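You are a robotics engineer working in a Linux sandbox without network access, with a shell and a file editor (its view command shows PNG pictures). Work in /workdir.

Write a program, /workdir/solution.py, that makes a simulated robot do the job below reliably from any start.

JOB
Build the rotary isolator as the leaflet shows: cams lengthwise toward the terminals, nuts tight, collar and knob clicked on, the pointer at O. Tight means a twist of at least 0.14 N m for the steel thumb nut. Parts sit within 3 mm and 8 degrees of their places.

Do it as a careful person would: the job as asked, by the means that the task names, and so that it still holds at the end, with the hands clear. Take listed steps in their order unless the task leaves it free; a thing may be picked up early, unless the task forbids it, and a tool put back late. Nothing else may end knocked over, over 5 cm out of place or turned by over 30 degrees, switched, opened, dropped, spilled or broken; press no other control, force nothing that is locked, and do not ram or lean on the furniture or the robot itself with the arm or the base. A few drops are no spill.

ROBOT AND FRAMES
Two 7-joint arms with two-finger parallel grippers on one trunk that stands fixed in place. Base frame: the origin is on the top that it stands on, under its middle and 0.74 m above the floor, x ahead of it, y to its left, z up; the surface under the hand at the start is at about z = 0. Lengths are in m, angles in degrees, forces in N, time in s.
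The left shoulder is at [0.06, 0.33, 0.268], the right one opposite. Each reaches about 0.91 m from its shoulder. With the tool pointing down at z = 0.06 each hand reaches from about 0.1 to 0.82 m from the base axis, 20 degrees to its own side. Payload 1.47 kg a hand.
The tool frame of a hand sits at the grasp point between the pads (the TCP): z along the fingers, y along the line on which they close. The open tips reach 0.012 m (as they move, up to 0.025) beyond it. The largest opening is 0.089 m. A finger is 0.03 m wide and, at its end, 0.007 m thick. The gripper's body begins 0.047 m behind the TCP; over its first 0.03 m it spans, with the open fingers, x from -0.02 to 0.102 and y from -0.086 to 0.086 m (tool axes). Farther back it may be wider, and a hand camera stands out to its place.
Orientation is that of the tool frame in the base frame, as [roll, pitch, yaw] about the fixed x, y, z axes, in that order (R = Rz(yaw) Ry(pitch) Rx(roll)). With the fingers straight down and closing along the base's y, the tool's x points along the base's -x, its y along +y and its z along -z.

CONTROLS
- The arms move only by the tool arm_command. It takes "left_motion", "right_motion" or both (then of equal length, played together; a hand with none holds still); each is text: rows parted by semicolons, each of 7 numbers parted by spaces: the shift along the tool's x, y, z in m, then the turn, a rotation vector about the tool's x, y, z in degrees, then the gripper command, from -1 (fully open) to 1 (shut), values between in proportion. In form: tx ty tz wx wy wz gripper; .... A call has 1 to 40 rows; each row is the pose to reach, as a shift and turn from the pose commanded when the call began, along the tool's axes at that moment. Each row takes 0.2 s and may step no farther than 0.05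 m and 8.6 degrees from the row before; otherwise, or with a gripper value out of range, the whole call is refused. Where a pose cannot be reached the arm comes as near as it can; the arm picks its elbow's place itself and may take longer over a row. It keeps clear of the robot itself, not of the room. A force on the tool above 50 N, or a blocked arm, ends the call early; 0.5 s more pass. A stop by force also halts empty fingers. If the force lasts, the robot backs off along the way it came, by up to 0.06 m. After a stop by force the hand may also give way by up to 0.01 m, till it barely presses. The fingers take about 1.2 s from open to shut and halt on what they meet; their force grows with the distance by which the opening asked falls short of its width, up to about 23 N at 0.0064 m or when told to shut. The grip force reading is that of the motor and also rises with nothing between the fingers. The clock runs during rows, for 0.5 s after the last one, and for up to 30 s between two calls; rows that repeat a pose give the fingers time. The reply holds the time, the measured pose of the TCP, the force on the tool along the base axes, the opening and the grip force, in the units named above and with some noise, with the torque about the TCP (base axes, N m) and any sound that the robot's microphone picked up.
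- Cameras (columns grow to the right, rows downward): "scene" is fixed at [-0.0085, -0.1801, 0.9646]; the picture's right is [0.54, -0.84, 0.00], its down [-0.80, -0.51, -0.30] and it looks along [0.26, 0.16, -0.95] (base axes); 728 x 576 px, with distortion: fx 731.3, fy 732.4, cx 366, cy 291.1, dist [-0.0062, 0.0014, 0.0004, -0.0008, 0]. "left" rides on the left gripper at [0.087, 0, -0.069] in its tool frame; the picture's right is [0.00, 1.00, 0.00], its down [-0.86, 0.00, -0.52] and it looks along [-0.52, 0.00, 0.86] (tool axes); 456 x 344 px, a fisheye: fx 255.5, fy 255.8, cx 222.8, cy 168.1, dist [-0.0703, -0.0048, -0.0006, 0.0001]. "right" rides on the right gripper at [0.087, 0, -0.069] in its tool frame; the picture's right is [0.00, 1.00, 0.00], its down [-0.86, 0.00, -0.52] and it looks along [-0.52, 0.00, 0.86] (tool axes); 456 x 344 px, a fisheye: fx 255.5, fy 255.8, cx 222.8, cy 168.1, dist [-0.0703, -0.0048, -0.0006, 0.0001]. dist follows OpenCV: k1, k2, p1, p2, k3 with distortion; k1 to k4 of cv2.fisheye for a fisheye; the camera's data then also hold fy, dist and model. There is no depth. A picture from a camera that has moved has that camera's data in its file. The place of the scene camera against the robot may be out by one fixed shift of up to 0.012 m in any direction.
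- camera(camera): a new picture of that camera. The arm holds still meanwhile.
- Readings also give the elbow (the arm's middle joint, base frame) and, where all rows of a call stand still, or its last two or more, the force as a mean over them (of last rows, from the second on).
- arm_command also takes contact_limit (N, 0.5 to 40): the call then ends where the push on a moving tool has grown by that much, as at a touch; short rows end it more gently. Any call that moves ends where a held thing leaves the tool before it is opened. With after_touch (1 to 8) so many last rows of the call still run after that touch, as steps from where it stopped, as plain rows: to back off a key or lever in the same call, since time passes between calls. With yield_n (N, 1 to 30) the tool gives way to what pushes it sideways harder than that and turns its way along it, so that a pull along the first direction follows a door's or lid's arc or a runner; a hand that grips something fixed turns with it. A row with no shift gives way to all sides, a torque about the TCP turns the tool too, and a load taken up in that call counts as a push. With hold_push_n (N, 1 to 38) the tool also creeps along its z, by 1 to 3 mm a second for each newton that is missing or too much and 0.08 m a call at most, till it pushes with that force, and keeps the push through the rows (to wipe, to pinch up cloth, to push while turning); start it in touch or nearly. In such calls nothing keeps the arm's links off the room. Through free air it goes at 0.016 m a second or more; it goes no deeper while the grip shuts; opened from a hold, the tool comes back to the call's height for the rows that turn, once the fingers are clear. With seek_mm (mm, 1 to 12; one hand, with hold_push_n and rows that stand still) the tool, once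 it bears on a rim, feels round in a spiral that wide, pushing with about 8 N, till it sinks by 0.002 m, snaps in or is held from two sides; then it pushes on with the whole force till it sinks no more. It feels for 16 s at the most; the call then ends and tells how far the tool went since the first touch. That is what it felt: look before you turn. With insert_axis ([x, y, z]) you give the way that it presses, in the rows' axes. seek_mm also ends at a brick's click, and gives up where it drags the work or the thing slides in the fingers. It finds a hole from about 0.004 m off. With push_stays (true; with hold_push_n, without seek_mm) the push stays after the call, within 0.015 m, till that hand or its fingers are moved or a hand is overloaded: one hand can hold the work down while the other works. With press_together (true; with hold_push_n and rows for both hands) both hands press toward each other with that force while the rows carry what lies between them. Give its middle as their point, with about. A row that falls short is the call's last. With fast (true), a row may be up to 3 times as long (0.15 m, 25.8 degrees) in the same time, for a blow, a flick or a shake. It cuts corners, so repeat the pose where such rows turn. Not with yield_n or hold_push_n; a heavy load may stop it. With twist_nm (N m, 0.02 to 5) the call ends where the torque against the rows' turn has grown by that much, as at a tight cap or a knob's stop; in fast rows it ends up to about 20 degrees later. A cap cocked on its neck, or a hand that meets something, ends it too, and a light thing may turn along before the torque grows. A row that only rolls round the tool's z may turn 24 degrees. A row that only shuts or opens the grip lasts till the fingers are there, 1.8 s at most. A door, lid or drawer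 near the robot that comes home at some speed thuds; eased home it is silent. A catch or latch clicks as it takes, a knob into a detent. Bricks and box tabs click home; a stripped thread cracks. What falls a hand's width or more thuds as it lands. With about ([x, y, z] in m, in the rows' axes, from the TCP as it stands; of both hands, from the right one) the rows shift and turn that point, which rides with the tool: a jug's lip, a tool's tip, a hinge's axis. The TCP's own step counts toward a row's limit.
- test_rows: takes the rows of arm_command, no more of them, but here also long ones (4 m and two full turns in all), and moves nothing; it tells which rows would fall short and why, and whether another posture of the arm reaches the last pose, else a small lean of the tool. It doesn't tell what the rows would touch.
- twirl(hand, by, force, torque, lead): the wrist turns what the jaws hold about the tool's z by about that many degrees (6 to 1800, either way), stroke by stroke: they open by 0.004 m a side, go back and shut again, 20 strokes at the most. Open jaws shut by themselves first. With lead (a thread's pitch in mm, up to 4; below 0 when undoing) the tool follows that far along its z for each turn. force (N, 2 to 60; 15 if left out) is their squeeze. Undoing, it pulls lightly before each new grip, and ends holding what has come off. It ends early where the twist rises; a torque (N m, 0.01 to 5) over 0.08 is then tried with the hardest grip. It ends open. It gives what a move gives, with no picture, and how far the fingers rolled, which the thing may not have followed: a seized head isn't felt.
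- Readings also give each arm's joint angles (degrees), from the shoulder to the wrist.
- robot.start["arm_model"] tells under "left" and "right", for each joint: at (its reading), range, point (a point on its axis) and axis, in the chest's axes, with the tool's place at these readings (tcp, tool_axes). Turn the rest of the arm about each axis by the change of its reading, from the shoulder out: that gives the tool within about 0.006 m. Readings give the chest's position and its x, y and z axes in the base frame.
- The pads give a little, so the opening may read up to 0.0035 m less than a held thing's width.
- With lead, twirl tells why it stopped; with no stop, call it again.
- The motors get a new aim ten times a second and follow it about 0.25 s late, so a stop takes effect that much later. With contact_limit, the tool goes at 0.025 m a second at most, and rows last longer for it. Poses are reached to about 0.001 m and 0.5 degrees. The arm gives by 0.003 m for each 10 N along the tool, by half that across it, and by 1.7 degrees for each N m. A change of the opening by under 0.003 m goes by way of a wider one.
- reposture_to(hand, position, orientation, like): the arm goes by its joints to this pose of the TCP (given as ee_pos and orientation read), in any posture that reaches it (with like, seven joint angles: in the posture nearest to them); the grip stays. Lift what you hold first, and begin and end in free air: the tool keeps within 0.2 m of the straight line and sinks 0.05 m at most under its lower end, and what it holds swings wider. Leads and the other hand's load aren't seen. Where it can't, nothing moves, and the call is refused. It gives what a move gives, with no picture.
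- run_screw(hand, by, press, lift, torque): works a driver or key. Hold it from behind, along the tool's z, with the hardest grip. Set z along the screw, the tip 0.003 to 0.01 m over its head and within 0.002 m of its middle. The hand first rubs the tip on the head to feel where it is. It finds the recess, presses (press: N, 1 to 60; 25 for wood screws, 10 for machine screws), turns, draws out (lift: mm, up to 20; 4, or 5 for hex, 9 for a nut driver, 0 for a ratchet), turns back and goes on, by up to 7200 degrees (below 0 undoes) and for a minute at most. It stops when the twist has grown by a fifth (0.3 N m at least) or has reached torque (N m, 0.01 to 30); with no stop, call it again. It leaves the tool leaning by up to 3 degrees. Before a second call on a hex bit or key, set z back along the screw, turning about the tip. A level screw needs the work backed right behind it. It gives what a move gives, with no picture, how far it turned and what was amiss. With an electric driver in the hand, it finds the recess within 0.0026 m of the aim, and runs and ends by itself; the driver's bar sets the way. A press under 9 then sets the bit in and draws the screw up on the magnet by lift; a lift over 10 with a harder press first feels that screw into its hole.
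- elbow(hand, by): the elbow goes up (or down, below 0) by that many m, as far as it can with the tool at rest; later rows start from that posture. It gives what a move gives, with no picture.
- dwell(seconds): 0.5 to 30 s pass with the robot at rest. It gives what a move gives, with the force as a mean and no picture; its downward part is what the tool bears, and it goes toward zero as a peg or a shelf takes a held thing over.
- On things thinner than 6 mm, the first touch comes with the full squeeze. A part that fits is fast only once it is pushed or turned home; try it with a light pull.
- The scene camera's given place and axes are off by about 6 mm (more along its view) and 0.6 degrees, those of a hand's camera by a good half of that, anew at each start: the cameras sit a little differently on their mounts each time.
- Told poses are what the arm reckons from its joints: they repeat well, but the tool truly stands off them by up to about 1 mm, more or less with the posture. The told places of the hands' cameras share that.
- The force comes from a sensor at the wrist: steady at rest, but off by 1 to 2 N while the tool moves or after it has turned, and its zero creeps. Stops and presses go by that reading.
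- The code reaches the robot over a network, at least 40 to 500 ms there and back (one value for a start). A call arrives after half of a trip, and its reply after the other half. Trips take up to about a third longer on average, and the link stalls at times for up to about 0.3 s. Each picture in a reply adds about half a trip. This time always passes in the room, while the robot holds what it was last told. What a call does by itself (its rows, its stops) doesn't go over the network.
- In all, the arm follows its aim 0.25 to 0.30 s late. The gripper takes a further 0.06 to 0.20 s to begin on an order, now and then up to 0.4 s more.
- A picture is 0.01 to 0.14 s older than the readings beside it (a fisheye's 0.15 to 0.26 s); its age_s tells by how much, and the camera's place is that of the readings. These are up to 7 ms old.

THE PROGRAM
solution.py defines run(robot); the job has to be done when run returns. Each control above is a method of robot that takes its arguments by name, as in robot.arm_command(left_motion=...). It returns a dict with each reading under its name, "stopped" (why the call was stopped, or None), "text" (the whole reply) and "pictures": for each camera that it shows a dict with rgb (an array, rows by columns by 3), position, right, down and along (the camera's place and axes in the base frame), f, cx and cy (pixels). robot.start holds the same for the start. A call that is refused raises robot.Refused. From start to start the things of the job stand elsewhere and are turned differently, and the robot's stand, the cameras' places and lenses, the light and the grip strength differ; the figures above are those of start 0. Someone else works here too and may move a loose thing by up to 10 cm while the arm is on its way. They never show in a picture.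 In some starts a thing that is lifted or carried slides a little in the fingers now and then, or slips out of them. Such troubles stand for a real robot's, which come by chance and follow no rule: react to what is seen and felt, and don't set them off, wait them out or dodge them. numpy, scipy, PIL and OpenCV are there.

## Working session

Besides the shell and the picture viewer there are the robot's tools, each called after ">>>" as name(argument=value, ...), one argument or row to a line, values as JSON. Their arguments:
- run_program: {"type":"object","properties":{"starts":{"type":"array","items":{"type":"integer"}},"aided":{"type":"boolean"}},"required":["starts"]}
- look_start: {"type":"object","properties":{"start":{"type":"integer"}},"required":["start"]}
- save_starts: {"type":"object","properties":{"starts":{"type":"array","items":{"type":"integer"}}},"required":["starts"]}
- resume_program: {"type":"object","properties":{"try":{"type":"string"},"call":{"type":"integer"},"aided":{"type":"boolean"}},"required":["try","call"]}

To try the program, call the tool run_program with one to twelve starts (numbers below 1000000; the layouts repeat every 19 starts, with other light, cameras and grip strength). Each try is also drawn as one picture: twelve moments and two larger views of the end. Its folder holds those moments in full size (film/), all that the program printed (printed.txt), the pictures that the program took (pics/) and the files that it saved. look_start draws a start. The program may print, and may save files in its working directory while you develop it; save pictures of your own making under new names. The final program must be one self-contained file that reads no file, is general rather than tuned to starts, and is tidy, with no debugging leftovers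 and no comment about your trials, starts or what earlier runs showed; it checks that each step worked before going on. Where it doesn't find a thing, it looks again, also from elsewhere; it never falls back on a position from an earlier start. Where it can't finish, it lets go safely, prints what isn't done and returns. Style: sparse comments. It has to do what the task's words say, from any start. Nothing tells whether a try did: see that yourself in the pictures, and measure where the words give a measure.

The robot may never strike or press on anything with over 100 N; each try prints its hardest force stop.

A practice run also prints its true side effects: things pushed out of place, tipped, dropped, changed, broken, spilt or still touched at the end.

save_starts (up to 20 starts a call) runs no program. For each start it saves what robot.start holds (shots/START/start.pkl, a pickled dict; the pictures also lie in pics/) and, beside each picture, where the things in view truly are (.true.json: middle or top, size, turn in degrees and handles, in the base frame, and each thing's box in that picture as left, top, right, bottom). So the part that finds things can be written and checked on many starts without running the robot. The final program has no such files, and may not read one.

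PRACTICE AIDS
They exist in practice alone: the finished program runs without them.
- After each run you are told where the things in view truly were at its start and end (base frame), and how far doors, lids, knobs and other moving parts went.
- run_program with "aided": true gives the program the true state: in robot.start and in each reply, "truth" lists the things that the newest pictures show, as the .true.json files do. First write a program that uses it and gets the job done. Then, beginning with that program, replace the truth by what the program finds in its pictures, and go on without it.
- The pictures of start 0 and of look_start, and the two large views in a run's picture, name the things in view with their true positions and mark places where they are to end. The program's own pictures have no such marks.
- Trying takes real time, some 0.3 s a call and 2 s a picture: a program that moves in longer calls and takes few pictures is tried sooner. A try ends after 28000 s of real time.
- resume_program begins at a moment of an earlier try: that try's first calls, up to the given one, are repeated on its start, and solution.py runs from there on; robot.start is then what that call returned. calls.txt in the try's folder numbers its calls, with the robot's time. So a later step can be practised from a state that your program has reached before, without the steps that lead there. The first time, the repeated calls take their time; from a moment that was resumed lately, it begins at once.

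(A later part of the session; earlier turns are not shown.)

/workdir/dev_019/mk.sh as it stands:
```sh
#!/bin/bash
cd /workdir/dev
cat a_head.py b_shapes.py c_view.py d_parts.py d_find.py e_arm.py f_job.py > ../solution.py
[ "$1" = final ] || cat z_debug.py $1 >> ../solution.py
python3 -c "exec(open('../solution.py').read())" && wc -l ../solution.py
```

```bash
cd /workdir/dev; wc -l *.py; cat mk.sh; cat f_job.py
```

```text
    46 a_head.py
    88 b_shapes.py
   156 c_view.py
    24 cam0.py
   199 d_find.py
    64 d_parts.py
   169 d_tumble.py
   187 e_arm.py
     4 ed.py
   473 f_job.py
    58 h1.py
    14 h2.py
    64 h3.py
    26 lib0.py
    59 lib1.py
     7 m1.py
    10 m2.py
    19 m3.py
    19 m4.py
    12 m5.py
    35 m6.py
    28 m7.py
    17 mkresume.py
    28 n1.py
    26 n2.py
    33 r1.py
    22 r2.py
    15 t1.py
    19 t10.py
     9 t11.py
    14 t12.py
    13 t13.py
    10 t14.py
    14 t15.py
    24 t16.py
     9 t17.py
    13 t18.py
    22 t19.py
    22 t2.py
    42 t20.py
    10 t21.py
     6 t22.py
     9 t3.py
    19 t4.py
    12 t5.py
    31 t6.py
    18 t7.py
    20 t8.py
    13 t9.py
    24 util.py
    90 z_debug.py
  2365 total
#!/bin/bash
cd /workdir/dev
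cat a_head.py b_shapes.py c_view.py d_parts.py d_find.py d_tumble.py e_arm.py f_job.py > ../solution.py
[ "$1" = final ] || cat z_debug.py $1 >> ../solution.py
python3 -c "exec(open('../solution.py').read())" && wc -l ../solution.py
# ---------------------------------------------------------------- the job

class Again(Trouble):
    """The part has to be taken afresh."""


class Hold:
    """Where a part sits in the hand, and how far it has slid toward the tips since it was taken."""

    def __init__(self, arm, kind, shape, pose):
        self.arm, self.kind, self.shape = arm, kind, shape
        self.offset, self.spin = (pose[:3] - arm.at) @ arm.axes, arm.axes.T @ turn(*pose[3:])
        self.facing, self.gap = arm.heading - pose[3], arm.gap
        self.lean = np.degrees(np.arctan2(-self.spin[0, 2], -self.spin[2, 2]))
        self.slide, self.first_sight = 0.0, None

    def pose(self):
        roll, pitch, yaw = Rotation.from_matrix(self.arm.axes @ self.spin).as_euler("xyz", degrees=True)
        return np.array([*(self.arm.at + self.arm.axes @ self.offset - self.slide * UP), yaw, roll, pitch])

    def station(self, pose):
        heading = pose[3] + self.facing
        point = pose[:3] + self.slide * UP - tool_axes(heading, self.lean) @ self.offset
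        return station(point, heading, lean=self.lean)

    def memorise(self):
        """Notes how the camera sees the part while it is still where it was gripped."""
        expected = self.pose()
        pose = fit(self.shape, [self.arm.look()], expected, (1 * MM, 1 * MM, 1 * MM, 2, 2, 2), (2.5, 1.5))[0]
        self.first_sight = (pose[:3] - expected[:3]) @ self.arm.axes, pose[3:] - expected[3:]

    def watch(self, others=()):
        """Measures the slide anew, and tells whether the part still sits level and firm."""
        view, (shift, twist) = self.arm.look(), self.first_sight
        expected = self.pose() + [*(self.arm.axes @ shift), *twist]
        fits = [fit(self.shape, [view], expected - [0, 0, by * MM, 0, 0, 0], (0, 0, 2 * MM, 0, 0, 0), (2.5, 1.5), others)
                for by in (0, 2.5, 5, 7.5, 10, 12.5, -2.5)]
        pose = max(fits, key=lambda found: found[1] - 8 * abs(found[0][2] - expected[2])
                   + (0.3 * mark_strength(view, KNOB, found[0]) if self.shape is KNOB else 0))[0]
        tilted, score = fit(self.shape, [view], pose, (0.5 * MM, 0.5 * MM, 1 * MM, 2, 4, 4), (2.5, 1.5), others)
        if score > 0.4 and abs(expected[2] - pose[2]) > 1.2 * MM:
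            self.slide += expected[2] - pose[2]
        return score > 0.35 and np.abs(tilted - pose)[4:].max() < 5


class Grasp:
    def __init__(self, arm, kind, grip, flip, lean):
        self.arm, self.kind, self.grip, self.flip, self.lean = arm, kind, grip, flip, lean
        self.width = grip[3] * MM
        self.opening = self.width + 15 * MM
        self.fetch = lean > 0 or grip != kind.grips[0]

    def station(self, pose):
        heading = pose[3] + self.grip[2] + self.flip
        corner = 15 * MM * np.sin(np.radians(self.lean))
        tips = max(self.kind.tips, max(self.kind.tips - 3 * MM, 2 * MM) + corner)
        middle = placed(np.array([self.grip[0] * MM, self.grip[1] * MM, tips]), pose)
        return station(middle - finger_reach(self.width) * tool_axes(heading, self.lean)[:, 2], heading, lean=self.lean)


# Per step: the part, its seat along the studs' line and its height there, and the height where it first meets a post.
STEPS = [("spindle", 0, 8, 20), ("cam", 0, 20, 92), ("brown wafer", 0, 20, 78), ("cam", 0, 34, 92),
         ("black wafer", 0, 34, 78), ("cam", 0, 48, 92), ("grey wafer", 0, 48, 78), ("top plate", 0, 62, 78),
         ("bush", 0, 62, 92), ("nut", STUD_SPAN, 70, 78), ("nut", -STUD_SPAN, 70, 78),
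         ("collar", 0, 70, 92), ("knob", 0, 81.3, 92)]

# Offsets to try when a part lands on a rim, in mm along and across the pads.
PROBES = [(0, 0), (1.2, 0), (-1.2, 0), (0, 1.2), (0, -1.2), (1.4, 1.4), (-1.4, 1.4), (-1.4, -1.4), (1.4, -1.4),
          (2.7, 0), (-2.7, 0)]

THREAD_START, THREAD_PITCH = 75.8 * MM, 1 * MM
SNUG, TIGHT, HARDEST = 0.12, 0.15, 0.24  # N m

# Places for the left hand to look from, as (x, y, z, heading, lean); mirrored for the right.
LOOKOUTS = [(0.30, 0.38, 0.22, 0, 0), (0.22, 0.16, 0.22, 0, 0), (0.19, 0.10, 0.21, -125, 10),
            (0.42, 0.30, 0.22, -160, 10), (0.36, 0.06, 0.22, 180, 10)]
MORE_LOOKOUTS = [(0.44, 0.14, 0.20, 180, 5), (0.21, 0.0, 0.24, -90, 5), (0.40, 0.44, 0.20, -120, 5),
                 (0.24, 0.46, 0.20, -60, 5), (0.33, 0.25, 0.24, -90, 5), (0.13, 0.10, 0.20, -30, 5),
                 (0.22, 0.06, 0.22, -160, 10)]


class Job:
    def __init__(self, robot):
        self.robot = robot
        self.arms = [Arm(robot, "right"), Arm(robot, "left")]
        self.bench = Bench()
        self.wanted = [name for name, *_ in STEPS]
        self.base = {}
        self.hold = None

    def use(self, arm):
        for other in self.arms:
            if other is not arm or abs(arm.joints[2]) > 75 and not self.hold:
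                other.park()
        return arm

    def kinds(self):
        return [KINDS[name] for name in dict.fromkeys(self.wanted)]

    # ---- looking

    def view_from(self, arm, lookout):
        x, y, z, heading, lean = lookout
        stop = station((x, arm.side * y, z), arm.side * heading, lean=lean)
        if not self.use(arm).reaches([stop], FULL_GAP):
            return None
        arm.go(stop, opening=FULL_GAP, within=10 * MM)
        return arm.look()

    def scan(self, view, kinds):
        if view:
            self.bench.scan(view, view.eye - 0.06 * view.tool_axes[:, 0], 0.28, kinds)

    def find(self, kind):
        last = self.bench.last_place.get(kind, np.array([0.3, 0.0]))
        places = [(arm, lookout) for lookout in LOOKOUTS + MORE_LOOKOUTS for arm in self.arms]
        places.sort(key=lambda p: distance(last, (p[1][0], p[0].side * p[1][1])) + 0.1 * (p[0].side * last[1] < 0))
        while not self.bench.best(kind):
            if not places:
                raise Trouble("the %s was not found" % kind.name)
            self.scan(self.view_from(*places.pop(0)), self.kinds() + [kind] * (kind.name == "base"))
        return self.bench.best(kind)

    def calibrate(self, arm, rough):
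        """Finds the base as this arm reckons it, and how its camera sits, from views all round it."""
        views = []
        for heading, back in ((180, 0.025), (90, 0.05), (0, 0), (-90, 0)):
            stop = station(rough[:3] - back * unit(180), -arm.side * heading, 0.13)
            if self.use(arm).reaches([stop], FULL_GAP):
                arm.go(stop, opening=FULL_GAP)
                views.append(arm.look())
        if len(views) < 3:
            raise Trouble("the base is out of reach")
        pose, score = fit_with_mount(BASE, views, rough, arm.mount)
        if score < 0.5:
            raise Trouble("the base was not seen clearly")
        return max((pose, pose + [0, 0, 0, 180, 0, 0]), key=lambda p: self.lettering(views, p))

    @staticmethod
    def lettering(views, pose):
        """How much print shows where the base has its FRONT label."""
        line = placed(np.c_[np.linspace(-10, 10, 41), np.full(41, -35.5), np.full(41, 3.5)] * MM, pose)
        return np.mean([np.abs(np.diff(np.log(view.sample(view.project(line))[:, 1].clip(0) + 8))).mean()
                        for view in views if view.shows(line).all() and not BASE.hides(line, pose, view.eye).any()]
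                       or [0])

    def survey(self):
        for arm in self.arms:
            arm.park()
        for arm in self.arms[::-1]:
            views = [view for view in [self.view_from(arm, lookout) for lookout in LOOKOUTS] if view]
            if not self.base:
                self.scan(views[-1], [KINDS["base"]])
                rough = self.find(KINDS["base"]).pose
            rough = self.base[arm] = self.calibrate(arm, rough)
            self.bench.loose = [thing for thing in self.bench.loose if thing.kind.name != "base"]
            self.bench.fixed = [(BASE, rough)]
            for view in views:
                view.remount(arm.mount)
                self.scan(view, self.kinds())

    # ---- picking up and putting down

    def plan(self, thing, refused):
        obstacles = self.bench.obstacles(but=thing)
        obstacles = obstacles[np.linalg.norm(obstacles[:, :2] - thing.pose[:2], axis=1) < 0.17]
        step = 90 if thing.kind.name == "spindle" else 180 if thing.shape.period or thing.shape.marks else 15
        options = []
        for arm, grip, flip, lean in product(self.arms, thing.kind.grips, range(0, 360, step), (0, 6, 12, 18)):
            grasp = Grasp(arm, thing.kind, grip, flip, lean)
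            stop = grasp.station(thing.pose)
            stretch = distance(stop[:3] + 0.3 * np.sin(np.radians(lean)) * unit(stop[3]), arm.shoulder)
            across = -arm.side * stop[1]
            if stretch < 0.17 or across > 0.15 or abs(arm.wrist(stop)) > WRIST_RANGE:
                continue
            if grasp.fetch and thing.kind.name == "spindle":
                continue
            spare = room(stop, grasp.opening, obstacles)
            cost = (5 * grasp.fetch + 0.1 * lean + 10 * max(0, across + 0.03) + abs(arm.wrist(stop)) / 200
                    + 60 * max(0, 0.21 - stretch) + 300 * max(0, 0.012 - spare) + 10 * (spare < 2 * MM)
                    + 0.3 * arm.parked + 8 * sum(a is arm and np.allclose(s, stop, atol=0.01) for a, s in refused))
            options.append((cost, grasp, stop))
        for _, grasp, stop in sorted(options, key=lambda option: option[0])[:60]:
            nearer = stop - [*(6 * MM * unit(grasp.arm.outward(stop))), 0, 0]
            if self.use(grasp.arm).reaches([raised(stop, TRAVEL_Z), stop, nearer], grasp.opening):
                return grasp
        raise Trouble("the %s is out of reach" % thing.kind.name)

    def confirm(self, thing, view):
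        """Finds a thing again from above, as it may have been moved; None unless it lies as it did."""
        self.bench.loose.remove(thing)
        self.bench.scan(view, thing.pose, 0.17, self.kinds())
        if not any(thing.overlaps(other) for other in self.bench.loose):
            pose, score = fit(thing.shape, [view], thing.pose, FLAT)
            if score > 0.6:
                self.bench.loose.append(Thing(thing.kind, pose, thing.quality))
        period = 360 if thing.shape.marks else thing.shape.period
        for new in self.bench.loose:
            turned = wrap(new.pose[3] - thing.pose[3], period) if period else 0
            if new.kind is thing.kind and distance(new.pose, thing.pose) < 15 * MM and abs(turned) < 12:
                new.pose[3] = thing.pose[3] + turned
                return new
        return None

    def grab(self, thing, grasp):
        """One attempt to take a part from where it lies; tells whether the hand has it."""
        arm = grasp.arm
        arm.go(raised(grasp.station(thing.pose), TRAVEL_Z), opening=FULL_GAP)
        above = arm.look()
        thing = self.confirm(thing, above)
        if thing is None or not arm.reaches([grasp.station(thing.pose)], grasp.opening):
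            return False
        arm.go(raised(grasp.station(thing.pose), thing.shape.height + 0.034), opening=max(grasp.opening, 0.06))
        close = arm.look()
        pose, score = fit(thing.shape, [close], thing.pose, FLAT)
        if score < 0.4 or distance(pose, thing.pose) > 4 * MM:
            self.bench.loose.remove(thing)
            return False
        pose = fit(thing.shape, [above, close], pose, (2 * MM, 2 * MM, 0.5 * MM, 3, 0, 0), (2, 1.5))[0]
        pose[2] = 0
        stop = grasp.station(pose)
        arm.go(raised(stop, thing.shape.height + 0.029), opening=grasp.opening)
        if arm.feel(stop, 5, 4 * MM) or np.linalg.norm(arm.at - stop[:3]) > 2.5 * MM:
            return False
        arm.grip(0)
        if abs(arm.gap - grasp.width) > (5 if grasp.fetch else 2.5) * MM:
            arm.grip(grasp.opening)
            return False
        self.take(grasp, thing, pose)
        return True

    def take(self, grasp, thing, pose):
        """Notes a gripped part, which the jaws have centred and squared."""
        arm, shape = grasp.arm, thing.shape
        self.bench.loose.remove(thing)
        if shape is SPINDLE_IN_STAND:
            self.bench.fixed.append((STAND, pose.copy()))
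            shape, pose[2] = SPINDLE, SPINDLE_FOOT
        pose[:3] += arm.axes[:, 1] * ((arm.at - grasp.station(pose)[:3]) @ arm.axes[:, 1])
        if shape is not CAM:
            pose[3] = arm.heading - grasp.grip[2] - grasp.flip
        self.hold = Hold(arm, thing.kind, shape, pose)
        self.hold.memorise()

    def check_grip(self):
        if self.hold.arm.gap < self.hold.gap - 4 * MM:
            self.lose(self.hold)

    def lose(self, hold):
        arm = hold.arm
        self.bench.last_place[hold.kind] = hold.pose()
        self.hold = None
        arm.grip(hold.gap + 7 * MM)
        arm.rise()
        arm.go(raised(arm.here, 0.19), opening=FULL_GAP, within=10 * MM)
        self.scan(arm.look(), self.kinds())
        raise Again("the %s slipped out of the fingers" % hold.kind.name)

    def carry(self, *path, within=3 * MM):
        try:
            self.hold.arm.go(*path, within=within)
        except Halted:
            self.hold.arm.grip(0)
            self.check_grip()
            raise
        self.check_grip()

    def travel_z(self):
        return max(TRAVEL_Z, 0.112 + self.hold.offset[2] + self.hold.slide)

    def release(self, arm, slack):
        arm.grip(arm.gap + slack)
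        self.hold = None
        arm.rise(max(TRAVEL_Z, arm.at[2] + 0.03))

    def put_down(self):
        """Sets the part in the hand on bare mat where it is easy to take again."""
        hold, arm = self.hold, self.hold.arm
        obstacles = self.bench.obstacles()
        spots = np.array([(x, arm.side * y, 0) for x in np.arange(0.14, 0.45, 0.015) for y in np.arange(-0.05, 0.45, 0.015)])
        spots = spots[[distance(s, arm.shoulder) > 0.245 and np.hypot(*s[:2]) > 0.17 for s in spots]]
        free = cKDTree(obstacles[:, :2]).query(spots[:, :2])[0] - hold.shape.radius
        merit = np.minimum(free, 0.045) - 0.03 * np.linalg.norm(spots[:, :2] - arm.at[:2], axis=1)
        for spot, twist in product(spots[np.argsort(-merit)[:12]], (0, 45, -45, 90, -90)):
            stop = hold.station(np.array([*spot, arm.outward(spot) + twist - hold.facing]))
            path = [raised(stop, self.travel_z()), raised(stop, stop[2] + 0.025)]
            if room(stop, hold.gap + 8 * MM, obstacles) < 6 * MM or not arm.reaches(path + [stop], hold.gap):
                continue
            self.carry(*path, within=8 * MM)
            arm.feel(raised(stop, stop[2] - 2 * MM), 3, 2 * MM)
            self.check_grip()
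            pose = hold.pose() * [1, 1, 0, 1, 0, 0]
            self.bench.loose.append(Thing(hold.kind, pose, 2.5))
            self.bench.last_place[hold.kind] = pose
            return self.release(arm, 14 * MM)
        raise Trouble("there is no room to put the %s down" % hold.kind.name)

    def put_back_spindle(self):
        hold = self.hold
        stand = next(pose for shape, pose in self.bench.fixed if shape is STAND)
        seat = stand + [0, 0, SPINDLE_FOOT, 90 * round(wrap(hold.pose()[3] - stand[3]) / 90), 0, 0]
        stop = hold.station(seat)
        self.carry(raised(stop, self.travel_z()), raised(stop, stop[2] + STAND.height), within=0.7 * MM)
        self.work_down(seat)
        self.bench.fixed = [entry for entry in self.bench.fixed if entry[0] is not STAND]
        self.bench.loose.append(Thing(hold.kind, stand, 2.5))
        self.release(hold.arm, 8 * MM)

    def let_go(self):
        """Puts away whatever is in the hand."""
        if self.hold:
            self.carry(raised(self.hold.arm.here, self.travel_z()))
            self.put_back_spindle() if self.hold.shape is SPINDLE else self.put_down()

    def pick(self, kind):
        refused = []
        for _ in range(12):
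            thing = self.find(kind)
            grasp = self.plan(thing, refused)
            attempt = (grasp.arm, grasp.station(thing.pose))
            try:
                held = self.grab(thing, grasp)
            except Halted:
                held = False
            if not held:
                refused.append(attempt)
                grasp.arm.rise()
            elif grasp.fetch:
                self.let_go()
            else:
                return self.carry(raised(grasp.arm.here, self.travel_z()))
        raise Trouble("the %s could not be picked up" % kind.name)

    # ---- fitting

    def seat_for(self, across, height):
        """The part's pose on the base, the way round that suits the wrist."""
        hold, base = self.hold, self.base[self.hold.arm]
        point = placed(np.array([across, 0, height]) * MM, base)
        if hold.shape.marks:
            yaws = [base[3]]
        elif hold.shape is SPINDLE:
            yaws = [base[3] + by - hold.facing for by in (90, 270)]
        elif hold.shape.period:
            yaws = [base[3], base[3] + 180]
        else:
            yaws = [base[3] + by - hold.facing for by in (0, 180)]
        yaw = min(yaws, key=lambda y: abs(hold.arm.wrist(hold.station(np.array([*point, y])))))
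        return np.array([*point, yaw, 0, 0])

    def work_down(self, seat, slack=2.5 * MM, force=8):
        """Lowers the part to a pose; where it lands on a rim, it is lifted and tried a little to one side."""
        hold, arm = self.hold, self.hold.arm
        centre, probe, level, probes = seat, seat, np.inf, []
        arm.snapped = False
        arm.feel(hold.station(seat), min(force, 6), 2 * MM)
        while True:
            self.check_grip()
            if arm.snapped or hold.pose()[2] < seat[2] + slack:
                return
            if arm.at[2] < level - 2 * MM:
                centre, level, probes = probe, arm.at[2], list(PROBES)
                hold.watch(self.bench.fixed)
                continue
            if not probes:
                raise Again("the %s did not go on" % hold.kind.name)
            probe = centre + [*(turn(arm.heading) @ [*probes.pop(0), 0] * MM), 0, 0, 0]
            arm.play([raised(stop, arm.at[2] + 2.5 * MM) for stop in (arm.here, hold.station(probe))])
            arm.feel(hold.station(probe), force, 1 * MM)

    def click(self, seat):
        arm = self.hold.arm
        self.work_down(seat, force=12)
        for force in (6, 14, 20):
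            arm.feel(raised(arm.here, arm.at[2] - 15 * MM), force, 1 * MM)
            if arm.snapped:
                return
        raise Again("the %s did not click on" % self.hold.kind.name)

    def screw(self, seat):
        """Starts a nut on its stud and runs it down till it is tight."""
        hold, arm = self.hold, self.hold.arm
        self.work_down(seat + [0, 0, THREAD_START - 1.5 * MM - seat[2], 0, 0, 0], slack=2.7 * MM, force=4)
        self.hold = None
        axis, height = arm.aim.copy(), THREAD_START

        def regrip(wind):
            axis[:] = *seat[:2], max(height, seat[2]) + 3.5 * MM + finger_reach(hold.gap)
            arm.grip(hold.gap + 7 * MM)
            arm.roll(wind, axis)
            arm.grip(0)

        for _ in range(15):
            rolled, snug = arm.roll(-120, axis - THREAD_PITCH * 2 / 3 * UP, twist_nm=SNUG)
            height -= THREAD_PITCH * rolled / 360
            if snug and height < seat[2] + 1.5 * MM:
                for _ in range(3):
                    regrip(40)
                    arm.roll(-30, axis, step=4, twist_nm=HARDEST)
                regrip(40)
                if arm.meets_twist(TIGHT):
                    return
            regrip(120)
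            if arm.gap < hold.gap - 4 * MM:
                self.lose(hold)
        arm.grip(hold.gap + 7 * MM)
        raise Trouble("a nut did not come tight")

    def insert(self, seat, entry):
        hold, arm = self.hold, self.hold.arm
        self.carry(raised(hold.station(seat), self.travel_z()))
        if not hold.watch():
            raise Again("the %s turned in the fingers" % hold.kind.name)
        stop = hold.station(seat)
        self.carry(raised(stop, stop[2] + entry - seat[2] + 5 * MM), within=0.7 * MM)
        if hold.shape is NUT:
            self.screw(seat)
        elif hold.shape.marks:
            self.click(seat)
        else:
            # Any lower, and the fingers' links would come down on the studs.
            short = 0.031 + finger_reach(hold.gap) - stop[2] if hold.shape is CAM else 0
            self.work_down(seat + [0, 0, max(0.5 * MM, short), 0, 0, 0])
        self.release(arm, 6 * MM)

    def is_seated(self, arm, shape, seat):
        for twist in (0, 60, -60):
            if twist:
                stop = station(seat, arm.outward(seat) + twist, TRAVEL_Z + 0.015)
                arm.go(stop, opening=FULL_GAP)
            pose, score = fit(shape, [arm.look()], seat, (1 * MM, 1 * MM, 3 * MM, 3, 0, 0), others=self.bench.fixed)
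            if score > (0.42 if shape is KNOB else 0.5) and np.linalg.norm(pose[:3] - seat[:3]) < 3 * MM:
                return True
        return False

    def fit_part(self, name, across, height, entry):
        for _ in range(8):
            try:
                self.let_go()
                self.pick(KINDS[name])
                arm, shape, seat = self.hold.arm, self.hold.shape, self.seat_for(across, height)
                self.insert(seat, entry * MM)
            except (Again, Halted) as setback:
                print("Trying again: %s." % setback)
                continue
            if not self.is_seated(arm, shape, seat):
                raise Trouble("the %s is not seen in its place" % name)
            self.bench.fixed.append((shape, seat))
            return
        raise Trouble("the %s could not be fitted" % name)

    def build(self):
        self.survey()
        for step in STEPS[-len(self.wanted):]:
            self.fit_part(*step)
            self.wanted.pop(0)

    def clear_hands(self):
        for action in (self.let_go, *(arm.rise for arm in self.arms), *(arm.park for arm in self.arms)):
            try:
                action()
            except (Trouble, self.robot.Refused) as trouble:
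                print("While clearing the hands: %s." % trouble)


def run(robot):
    job = Job(robot)
    try:
        job.build()
        print("The isolator is built.")
    except (Trouble, robot.Refused) as trouble:
        print("Stopped: %s. Not done: %s." % (trouble, ", ".join(job.wanted)))
    job.clear_hands()
```

```bash
cd /workdir/dev; cat a_head.py b_shapes.py e_arm.py
```

```text
"""Builds the rotary isolator, finding the parts with the hand cameras.

Lengths are in metres and angles in degrees unless a name or comment says otherwise.
A part's pose is (x, y, z of its underside, yaw, roll, pitch).
"""
import re
from itertools import product

import cv2
import numpy as np
from scipy.spatial import cKDTree
from scipy.spatial.transform import Rotation

MM = 0.001
UP = np.array([0.0, 0.0, 1.0])


def wrap(angle, period=360.0):
    return (angle + period / 2) % period - period / 2


def unit(angle):
    return np.array([np.cos(np.radians(angle)), np.sin(np.radians(angle)), 0.0])


def bearing(vector):
    return np.degrees(np.arctan2(vector[1], vector[0]))


def distance(a, b):
    return float(np.hypot(a[0] - b[0], a[1] - b[1]))


def turn(yaw, roll=0.0, pitch=0.0):
    return Rotation.from_euler("xyz", [roll, pitch, yaw], degrees=True).as_matrix()


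def placed(points, pose):
    return points @ turn(*pose[3:]).T + pose[:3]


def finger_reach(gap):
    """How far the fingertips stand beyond the TCP: they swing forward as they close."""
    return np.sqrt(0.055 ** 2 - (gap / 2 - 0.009) ** 2) - 0.0299


# ---------------------------------------------------------------- shapes (drawn in mm)

def oval(width, length=None, at=(0, 0)):
    a = np.linspace(0, 2 * np.pi, 48, endpoint=False)
    return np.c_[width / 2 * np.cos(a), (length or width) / 2 * np.sin(a)] + at


def mirrored(quarter):
    q = np.array(quarter, float)
    return np.vstack([q, q[::-1] * [-1, 1], -q, q[::-1] * [1, -1]])


def box(width, length):
    return mirrored([(width / 2, length / 2)])


def along(loop, step):
    """Evenly spaced points on a closed outline, and its direction at each."""
    closed = np.vstack([loop, loop[:1]])
    run = np.r_[0, np.cumsum(np.linalg.norm(np.diff(closed, axis=0), axis=1))]
    count = max(12, 4 * int(run[-1] / step / 4))
    s = (np.arange(count) + 0.5) / count * run[-1]
    points = np.c_[np.interp(s, run, closed[:, 0]), np.interp(s, run, closed[:, 1])]
    side = np.diff(closed, axis=0)[np.searchsorted(run, s) - 1]
    return points, side / np.linalg.norm(side, axis=1, keepdims=True)


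class Slab:
    """An outline with holes, extruded between two heights; `edges` names those that show."""
    GRAIN, HALF = 0.25 * MM, 300

    def __init__(self, outline, foot, top, holes=(), edges="top foot"):
        self.loops = [np.array(loop, float) * MM for loop in (outline, *holes)]
        self.foot, self.top, self.edges = foot * MM, top * MM, edges
        mask = np.zeros((2 * self.HALF + 1,) * 2, np.uint8)
        cv2.fillPoly(mask, [np.int32(16 * (loop / self.GRAIN + self.HALF)) for loop in self.loops], 1, shift=4)
        self.depth = self.GRAIN * (cv2.distanceTransform(mask, cv2.DIST_L2, 5)
                                   - cv2.distanceTransform(1 - mask, cv2.DIST_L2, 5))

    def inside(self, points):
        """How far points lie inside the outline; negative outside."""
        cell = np.clip(np.rint(points[..., :2] / self.GRAIN).astype(int) + self.HALF, 0, 2 * self.HALF)
        return self.depth[cell[..., 1], cell[..., 0]]

    def contains(self, points, by=0.0):
        return (self.inside(points) > by) & (points[..., 2] > self.foot + by) & (points[..., 2] < self.top - by)

    def hides(self, points, eye):
        low = np.maximum(points[:, 2] + 0.5 * MM, self.foot)
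        levels = low[:, None] + np.linspace(0, 1, 24) * (self.top - low)[:, None]
        ray = eye - points
        crossings = points[:, None] + ((levels - points[:, 2:]) / ray[:, 2:])[..., None] * ray[:, None]
        return (low < self.top) & (self.inside(crossings).max(axis=1) > 0.5 * MM)


class Shape:
    """Stacked slabs. `period` is the turn that leaves the first one the same, 0 if it is round.

    `marks` are painted spots that tell its way round, with the colour weights that pick them out.
    """

    def __init__(self, slabs, period, marks=None):
        self.slabs, self.face, self.period, self.marks = slabs, slabs[0], period, marks
        self.height = max(slab.top for slab in slabs)
        self.radius = max(np.linalg.norm(slab.loops[0], axis=1).max() for slab in slabs)
        rims = [(loop, slab.top) for slab in slabs if "top" in slab.edges for loop in slab.loops]
        tops = len(rims)
        rims += [(slab.loops[0], slab.foot) for slab in slabs if "foot" in slab.edges]
        traced = [(*along(loop, max(0.8 * MM, self.radius / 40)), z) for loop, z in rims]
        self.points = np.vstack([np.c_[p, np.full(len(p), z)] for p, _, z in traced])
        self.tangents = np.vstack([np.c_[t, np.zeros(len(t))] for _, t, _ in traced])
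        self.worth = np.concatenate([np.full(len(p), 1 if i < tops else 0.4) for i, (p, _, _) in enumerate(traced)])
        self.hull = np.vstack([np.c_[p, np.full(len(p), slab.top)]
                               for slab in slabs for p in along(slab.loops[0], 3 * MM)[:1]])
        grid = np.mgrid[-1:1:45j, -1:1:45j].reshape(2, -1).T * self.radius
        grid = grid[self.face.inside(grid) > 1.4 * MM]
        self.face_points = np.c_[grid, np.full(len(grid), self.face.top)]

    def covers(self, points, pose, margin):
        local = (points - pose[:3]) @ turn(*pose[3:])
        return (self.face.inside(local) > -margin) | (np.linalg.norm(local[..., :2], axis=-1) < 16 * MM)

    def hides(self, points, pose, eye):
        back = turn(*pose[3:])
        points, eye = (points - pose[:3]) @ back, (eye - pose[:3]) @ back
        return np.any([slab.hides(points, eye) for slab in self.slabs], axis=0)


# ---------------------------------------------------------------- arms

FULL_GAP = 0.0889
TRAVEL_Z = 0.145
WRIST_RANGE = 160.0


class Trouble(Exception):
    """A step did not work."""


class Halted(Trouble):
    """A move through free air did not arrive."""


def tool_axes(heading, lean=0.0):
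    """`heading` is the side the hand camera is on; `lean` tips the hand toward it."""
    return turn(heading, 0.0, lean) @ np.diag([1.0, -1.0, -1.0])


def lean_of(axes):
    return np.degrees(np.arctan2(-axes[2, 0], -axes[2, 2]))


def station(point, heading, z=None, lean=0.0):
    return np.array([point[0], point[1], point[2] if z is None else z, heading, lean])


def raised(stop, z):
    return station(stop, stop[3], z, stop[4])


def room(stop, opening, obstacles):
    """How near the hand comes to any obstacle on its way down to a station."""
    p = (obstacles - stop[:3]) @ tool_axes(*stop[3:])
    tip, pad = finger_reach(opening), opening / 2
    blocks = ((-0.016, 0.016, pad + 0.008, tip), (-0.016, 0.016, pad + 0.015, tip - 0.008),
              (-0.018, 0.018, pad + 0.022, tip - 0.035), (-0.022, 0.022, max(pad + 0.045, 0.062), tip - 0.046),
              (-0.04, 0.108, 0.045, -0.046))
    gaps = [np.linalg.norm(np.maximum(0, [np.maximum(back - p[:, 0], p[:, 0] - front), np.abs(p[:, 1]) - side,
                                          p[:, 2] - end]), axis=0) for back, front, side, end in blocks]
    return float(np.min(gaps, initial=1.0))


class Arm:
    """One arm. Rows count from the commanded pose, so that is kept track of as `aim`."""

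    def __init__(self, robot, name):
        self.robot, self.name = robot, name
        self.side = 1 if name == "left" else -1
        self.shoulder = np.add(robot.start["arm_model"][name]["point"][0], robot.start["chest position"])
        self.parked = False
        self.snapped = False
        self.read(robot.start)
        self.opening = self.gap
        self.mount = camera_on_tool(robot.start["pictures"][name], self.at, self.axes)

    def read(self, reply):
        self.reply = reply
        self.at = np.array(reply[self.name + "_ee_pos"], float)
        self.axes = Rotation.from_euler("xyz", reply[self.name + "_orientation"], degrees=True).as_matrix()
        self.gap = reply[self.name + "_finger_gap"]
        self.joints = np.array(reply[self.name + "_joint angles"], float)
        self.force = np.array(reply[self.name + "_ft_force"], float)
        self.aim, self.aim_axes = self.at, self.axes
        for sound in re.findall("snap|click|pop", " ".join(re.findall("heard.*", reply["text"]))):
            self.snapped = sound != "pop"
        return reply

    @property
    def heading(self):
        return bearing(self.axes[:, 1]) + 90

    @property
    def here(self):
        return station(self.aim, bearing(self.aim_axes[:, 1]) + 90, lean=lean_of(self.aim_axes))

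    def outward(self, point):
        return bearing(np.subtract(point[:2], self.shoulder[:2]))

    def wrist(self, stop):
        return wrap(stop[3] - self.outward(stop))

    def trace(self, path, stride, swing):
        """Stations along a path; it curves round the shoulder and keeps the wrist off its stop."""
        stops = [np.array([distance(s, self.shoulder), self.outward(s), s[2], self.wrist(s), s[4]])
                 for s in (self.here, *path)]
        steps = []
        for a, b in zip(stops, stops[1:]):
            radial, around, rise, twist, tip = b - a
            length = np.linalg.norm([radial, np.radians(around) * max(a[0], b[0]), rise])
            count = int(max(length / stride, np.hypot(around + twist, tip) / swing)) + 1
            steps += [station(self.shoulder + r * unit(angle), angle + wrist, z, lean)
                      for r, angle, z, wrist, lean in np.linspace(a, b, count + 1)[1:]]
        return steps

    def motion(self, steps, opening):
        grip = np.clip(1 - 2 * opening / FULL_GAP, -1, 1)
        rows = [(*((stop[:3] - self.aim) @ self.aim_axes),
                 *Rotation.from_matrix(self.aim_axes.T @ tool_axes(*stop[3:])).as_rotvec(degrees=True), grip)
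                for stop in steps]
        return {self.name + "_motion": ";".join(" ".join("%.5f" % v for v in row) for row in rows)}

    def call(self, control, **arguments):
        self.parked = False
        return self.read(getattr(self.robot, control)(**arguments))

    def play(self, steps, correct=0.0, **options):
        """Runs rows and tells why they stopped. The next rows make up for `correct` of a small miss."""
        stopped = self.call("arm_command", **self.motion(steps, self.opening), **options)["stopped"]
        if not stopped or "row's line" in stopped:
            miss = self.at - steps[-1][:3]
            kept = (np.abs(miss) < 1.5 * MM) | (np.abs(self.force) > 4)
            kept[2] &= not stopped
            self.aim = self.at - (1 - correct) * miss * kept
            askew = Rotation.from_matrix(self.axes.T @ tool_axes(*steps[-1][3:])).as_rotvec()
            askew *= (1 - correct) * (np.abs(askew) < 0.015)
            self.aim_axes = self.axes @ Rotation.from_rotvec(askew).as_matrix()
        return stopped

    def reaches(self, path, opening):
        if any(abs(self.wrist(stop)) > WRIST_RANGE for stop in path):
            return False
        try:
            return "short" not in self.robot.test_rows(**self.motion(self.trace(path, 0.15, 45.0), opening))["text"]
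        except self.robot.Refused:
            return False

    def go(self, *path, opening=None, within=3 * MM):
        """Moves through free air and comes to rest."""
        self.opening = self.opening if opening is None else opening
        for _ in range(3):
            steps = self.trace(path, 0.045, 8.0)
            steps += steps[-1:] * 2
            for first in range(0, len(steps), 40):
                if self.play(steps[first:first + 40], correct=0.5):
                    raise Halted("the %s hand was stopped on its way" % self.name)
            path = path[-1:]
            if np.linalg.norm(self.at - path[0][:3]) < within:
                return
        if np.linalg.norm(self.at - path[0][:3]) > max(within, 3 * MM):
            raise Halted("the %s hand fell short" % self.name)

    def feel(self, stop, limit, stride=3 * MM):
        """Moves straight to a station, unless the push grows by `limit`; tells whether it did."""
        count = min(40, int(np.linalg.norm(stop[:3] - self.aim) / stride) + 1)
        steps = [station(point, stop[3], lean=stop[4]) for point in np.linspace(self.aim, stop[:3], count + 1)[1:]]
        return bool(self.play(steps, contact_limit=limit))

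    def rise(self, z=TRAVEL_Z):
        if self.at[2] < z - 3 * MM:
            self.go(raised(self.here, z), within=10 * MM)

    def grip(self, opening):
        self.opening = opening
        self.play([self.here])

    def roll(self, wind, point, step=22.0, **options):
        """Turns the hand till the wrist joint stands at `wind`; tells how far clockwise, and whether it was stopped."""
        start, before = self.here, self.side * self.joints[6]
        stops = np.linspace(start, station(point, start[3] + wind - before), int(abs(wind - before) / step) + 2)
        stopped = self.play(stops[1:], **options)
        return before - self.side * self.joints[6], bool(stopped)

    def meets_twist(self, torque):
        reply = self.call("twirl", hand=self.name, by=70.0, torque=torque)
        self.opening = self.gap
        return "rose to the torque" in (reply["stopped"] or "")

    def look(self):
        picture = self.robot.camera(camera=self.name)["pictures"][self.name]
        return View(picture, self.at, self.axes, self.gap, self.mount)

    def park(self):
        """Goes out of the other arm's way and takes up the plain, elbow-up posture."""
        if self.parked:
            return
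        home = station((self.shoulder[0] + 0.22, self.shoulder[1] + self.side * 0.09, 0.28), -self.side * 70)
        if self.at[2] < 0.25:
            self.go(home, within=10 * MM)
        plain = [-22, -50, 0, 148, 0, 82, -92]
        if np.abs(self.joints - plain).max() > 6:
            angles = Rotation.from_matrix(tool_axes(home[3])).as_euler("xyz", degrees=True)
            self.call("reposture_to", hand=self.name, position=home[:3].tolist(), orientation=angles.tolist(), like=plain)
        self.parked = True
```

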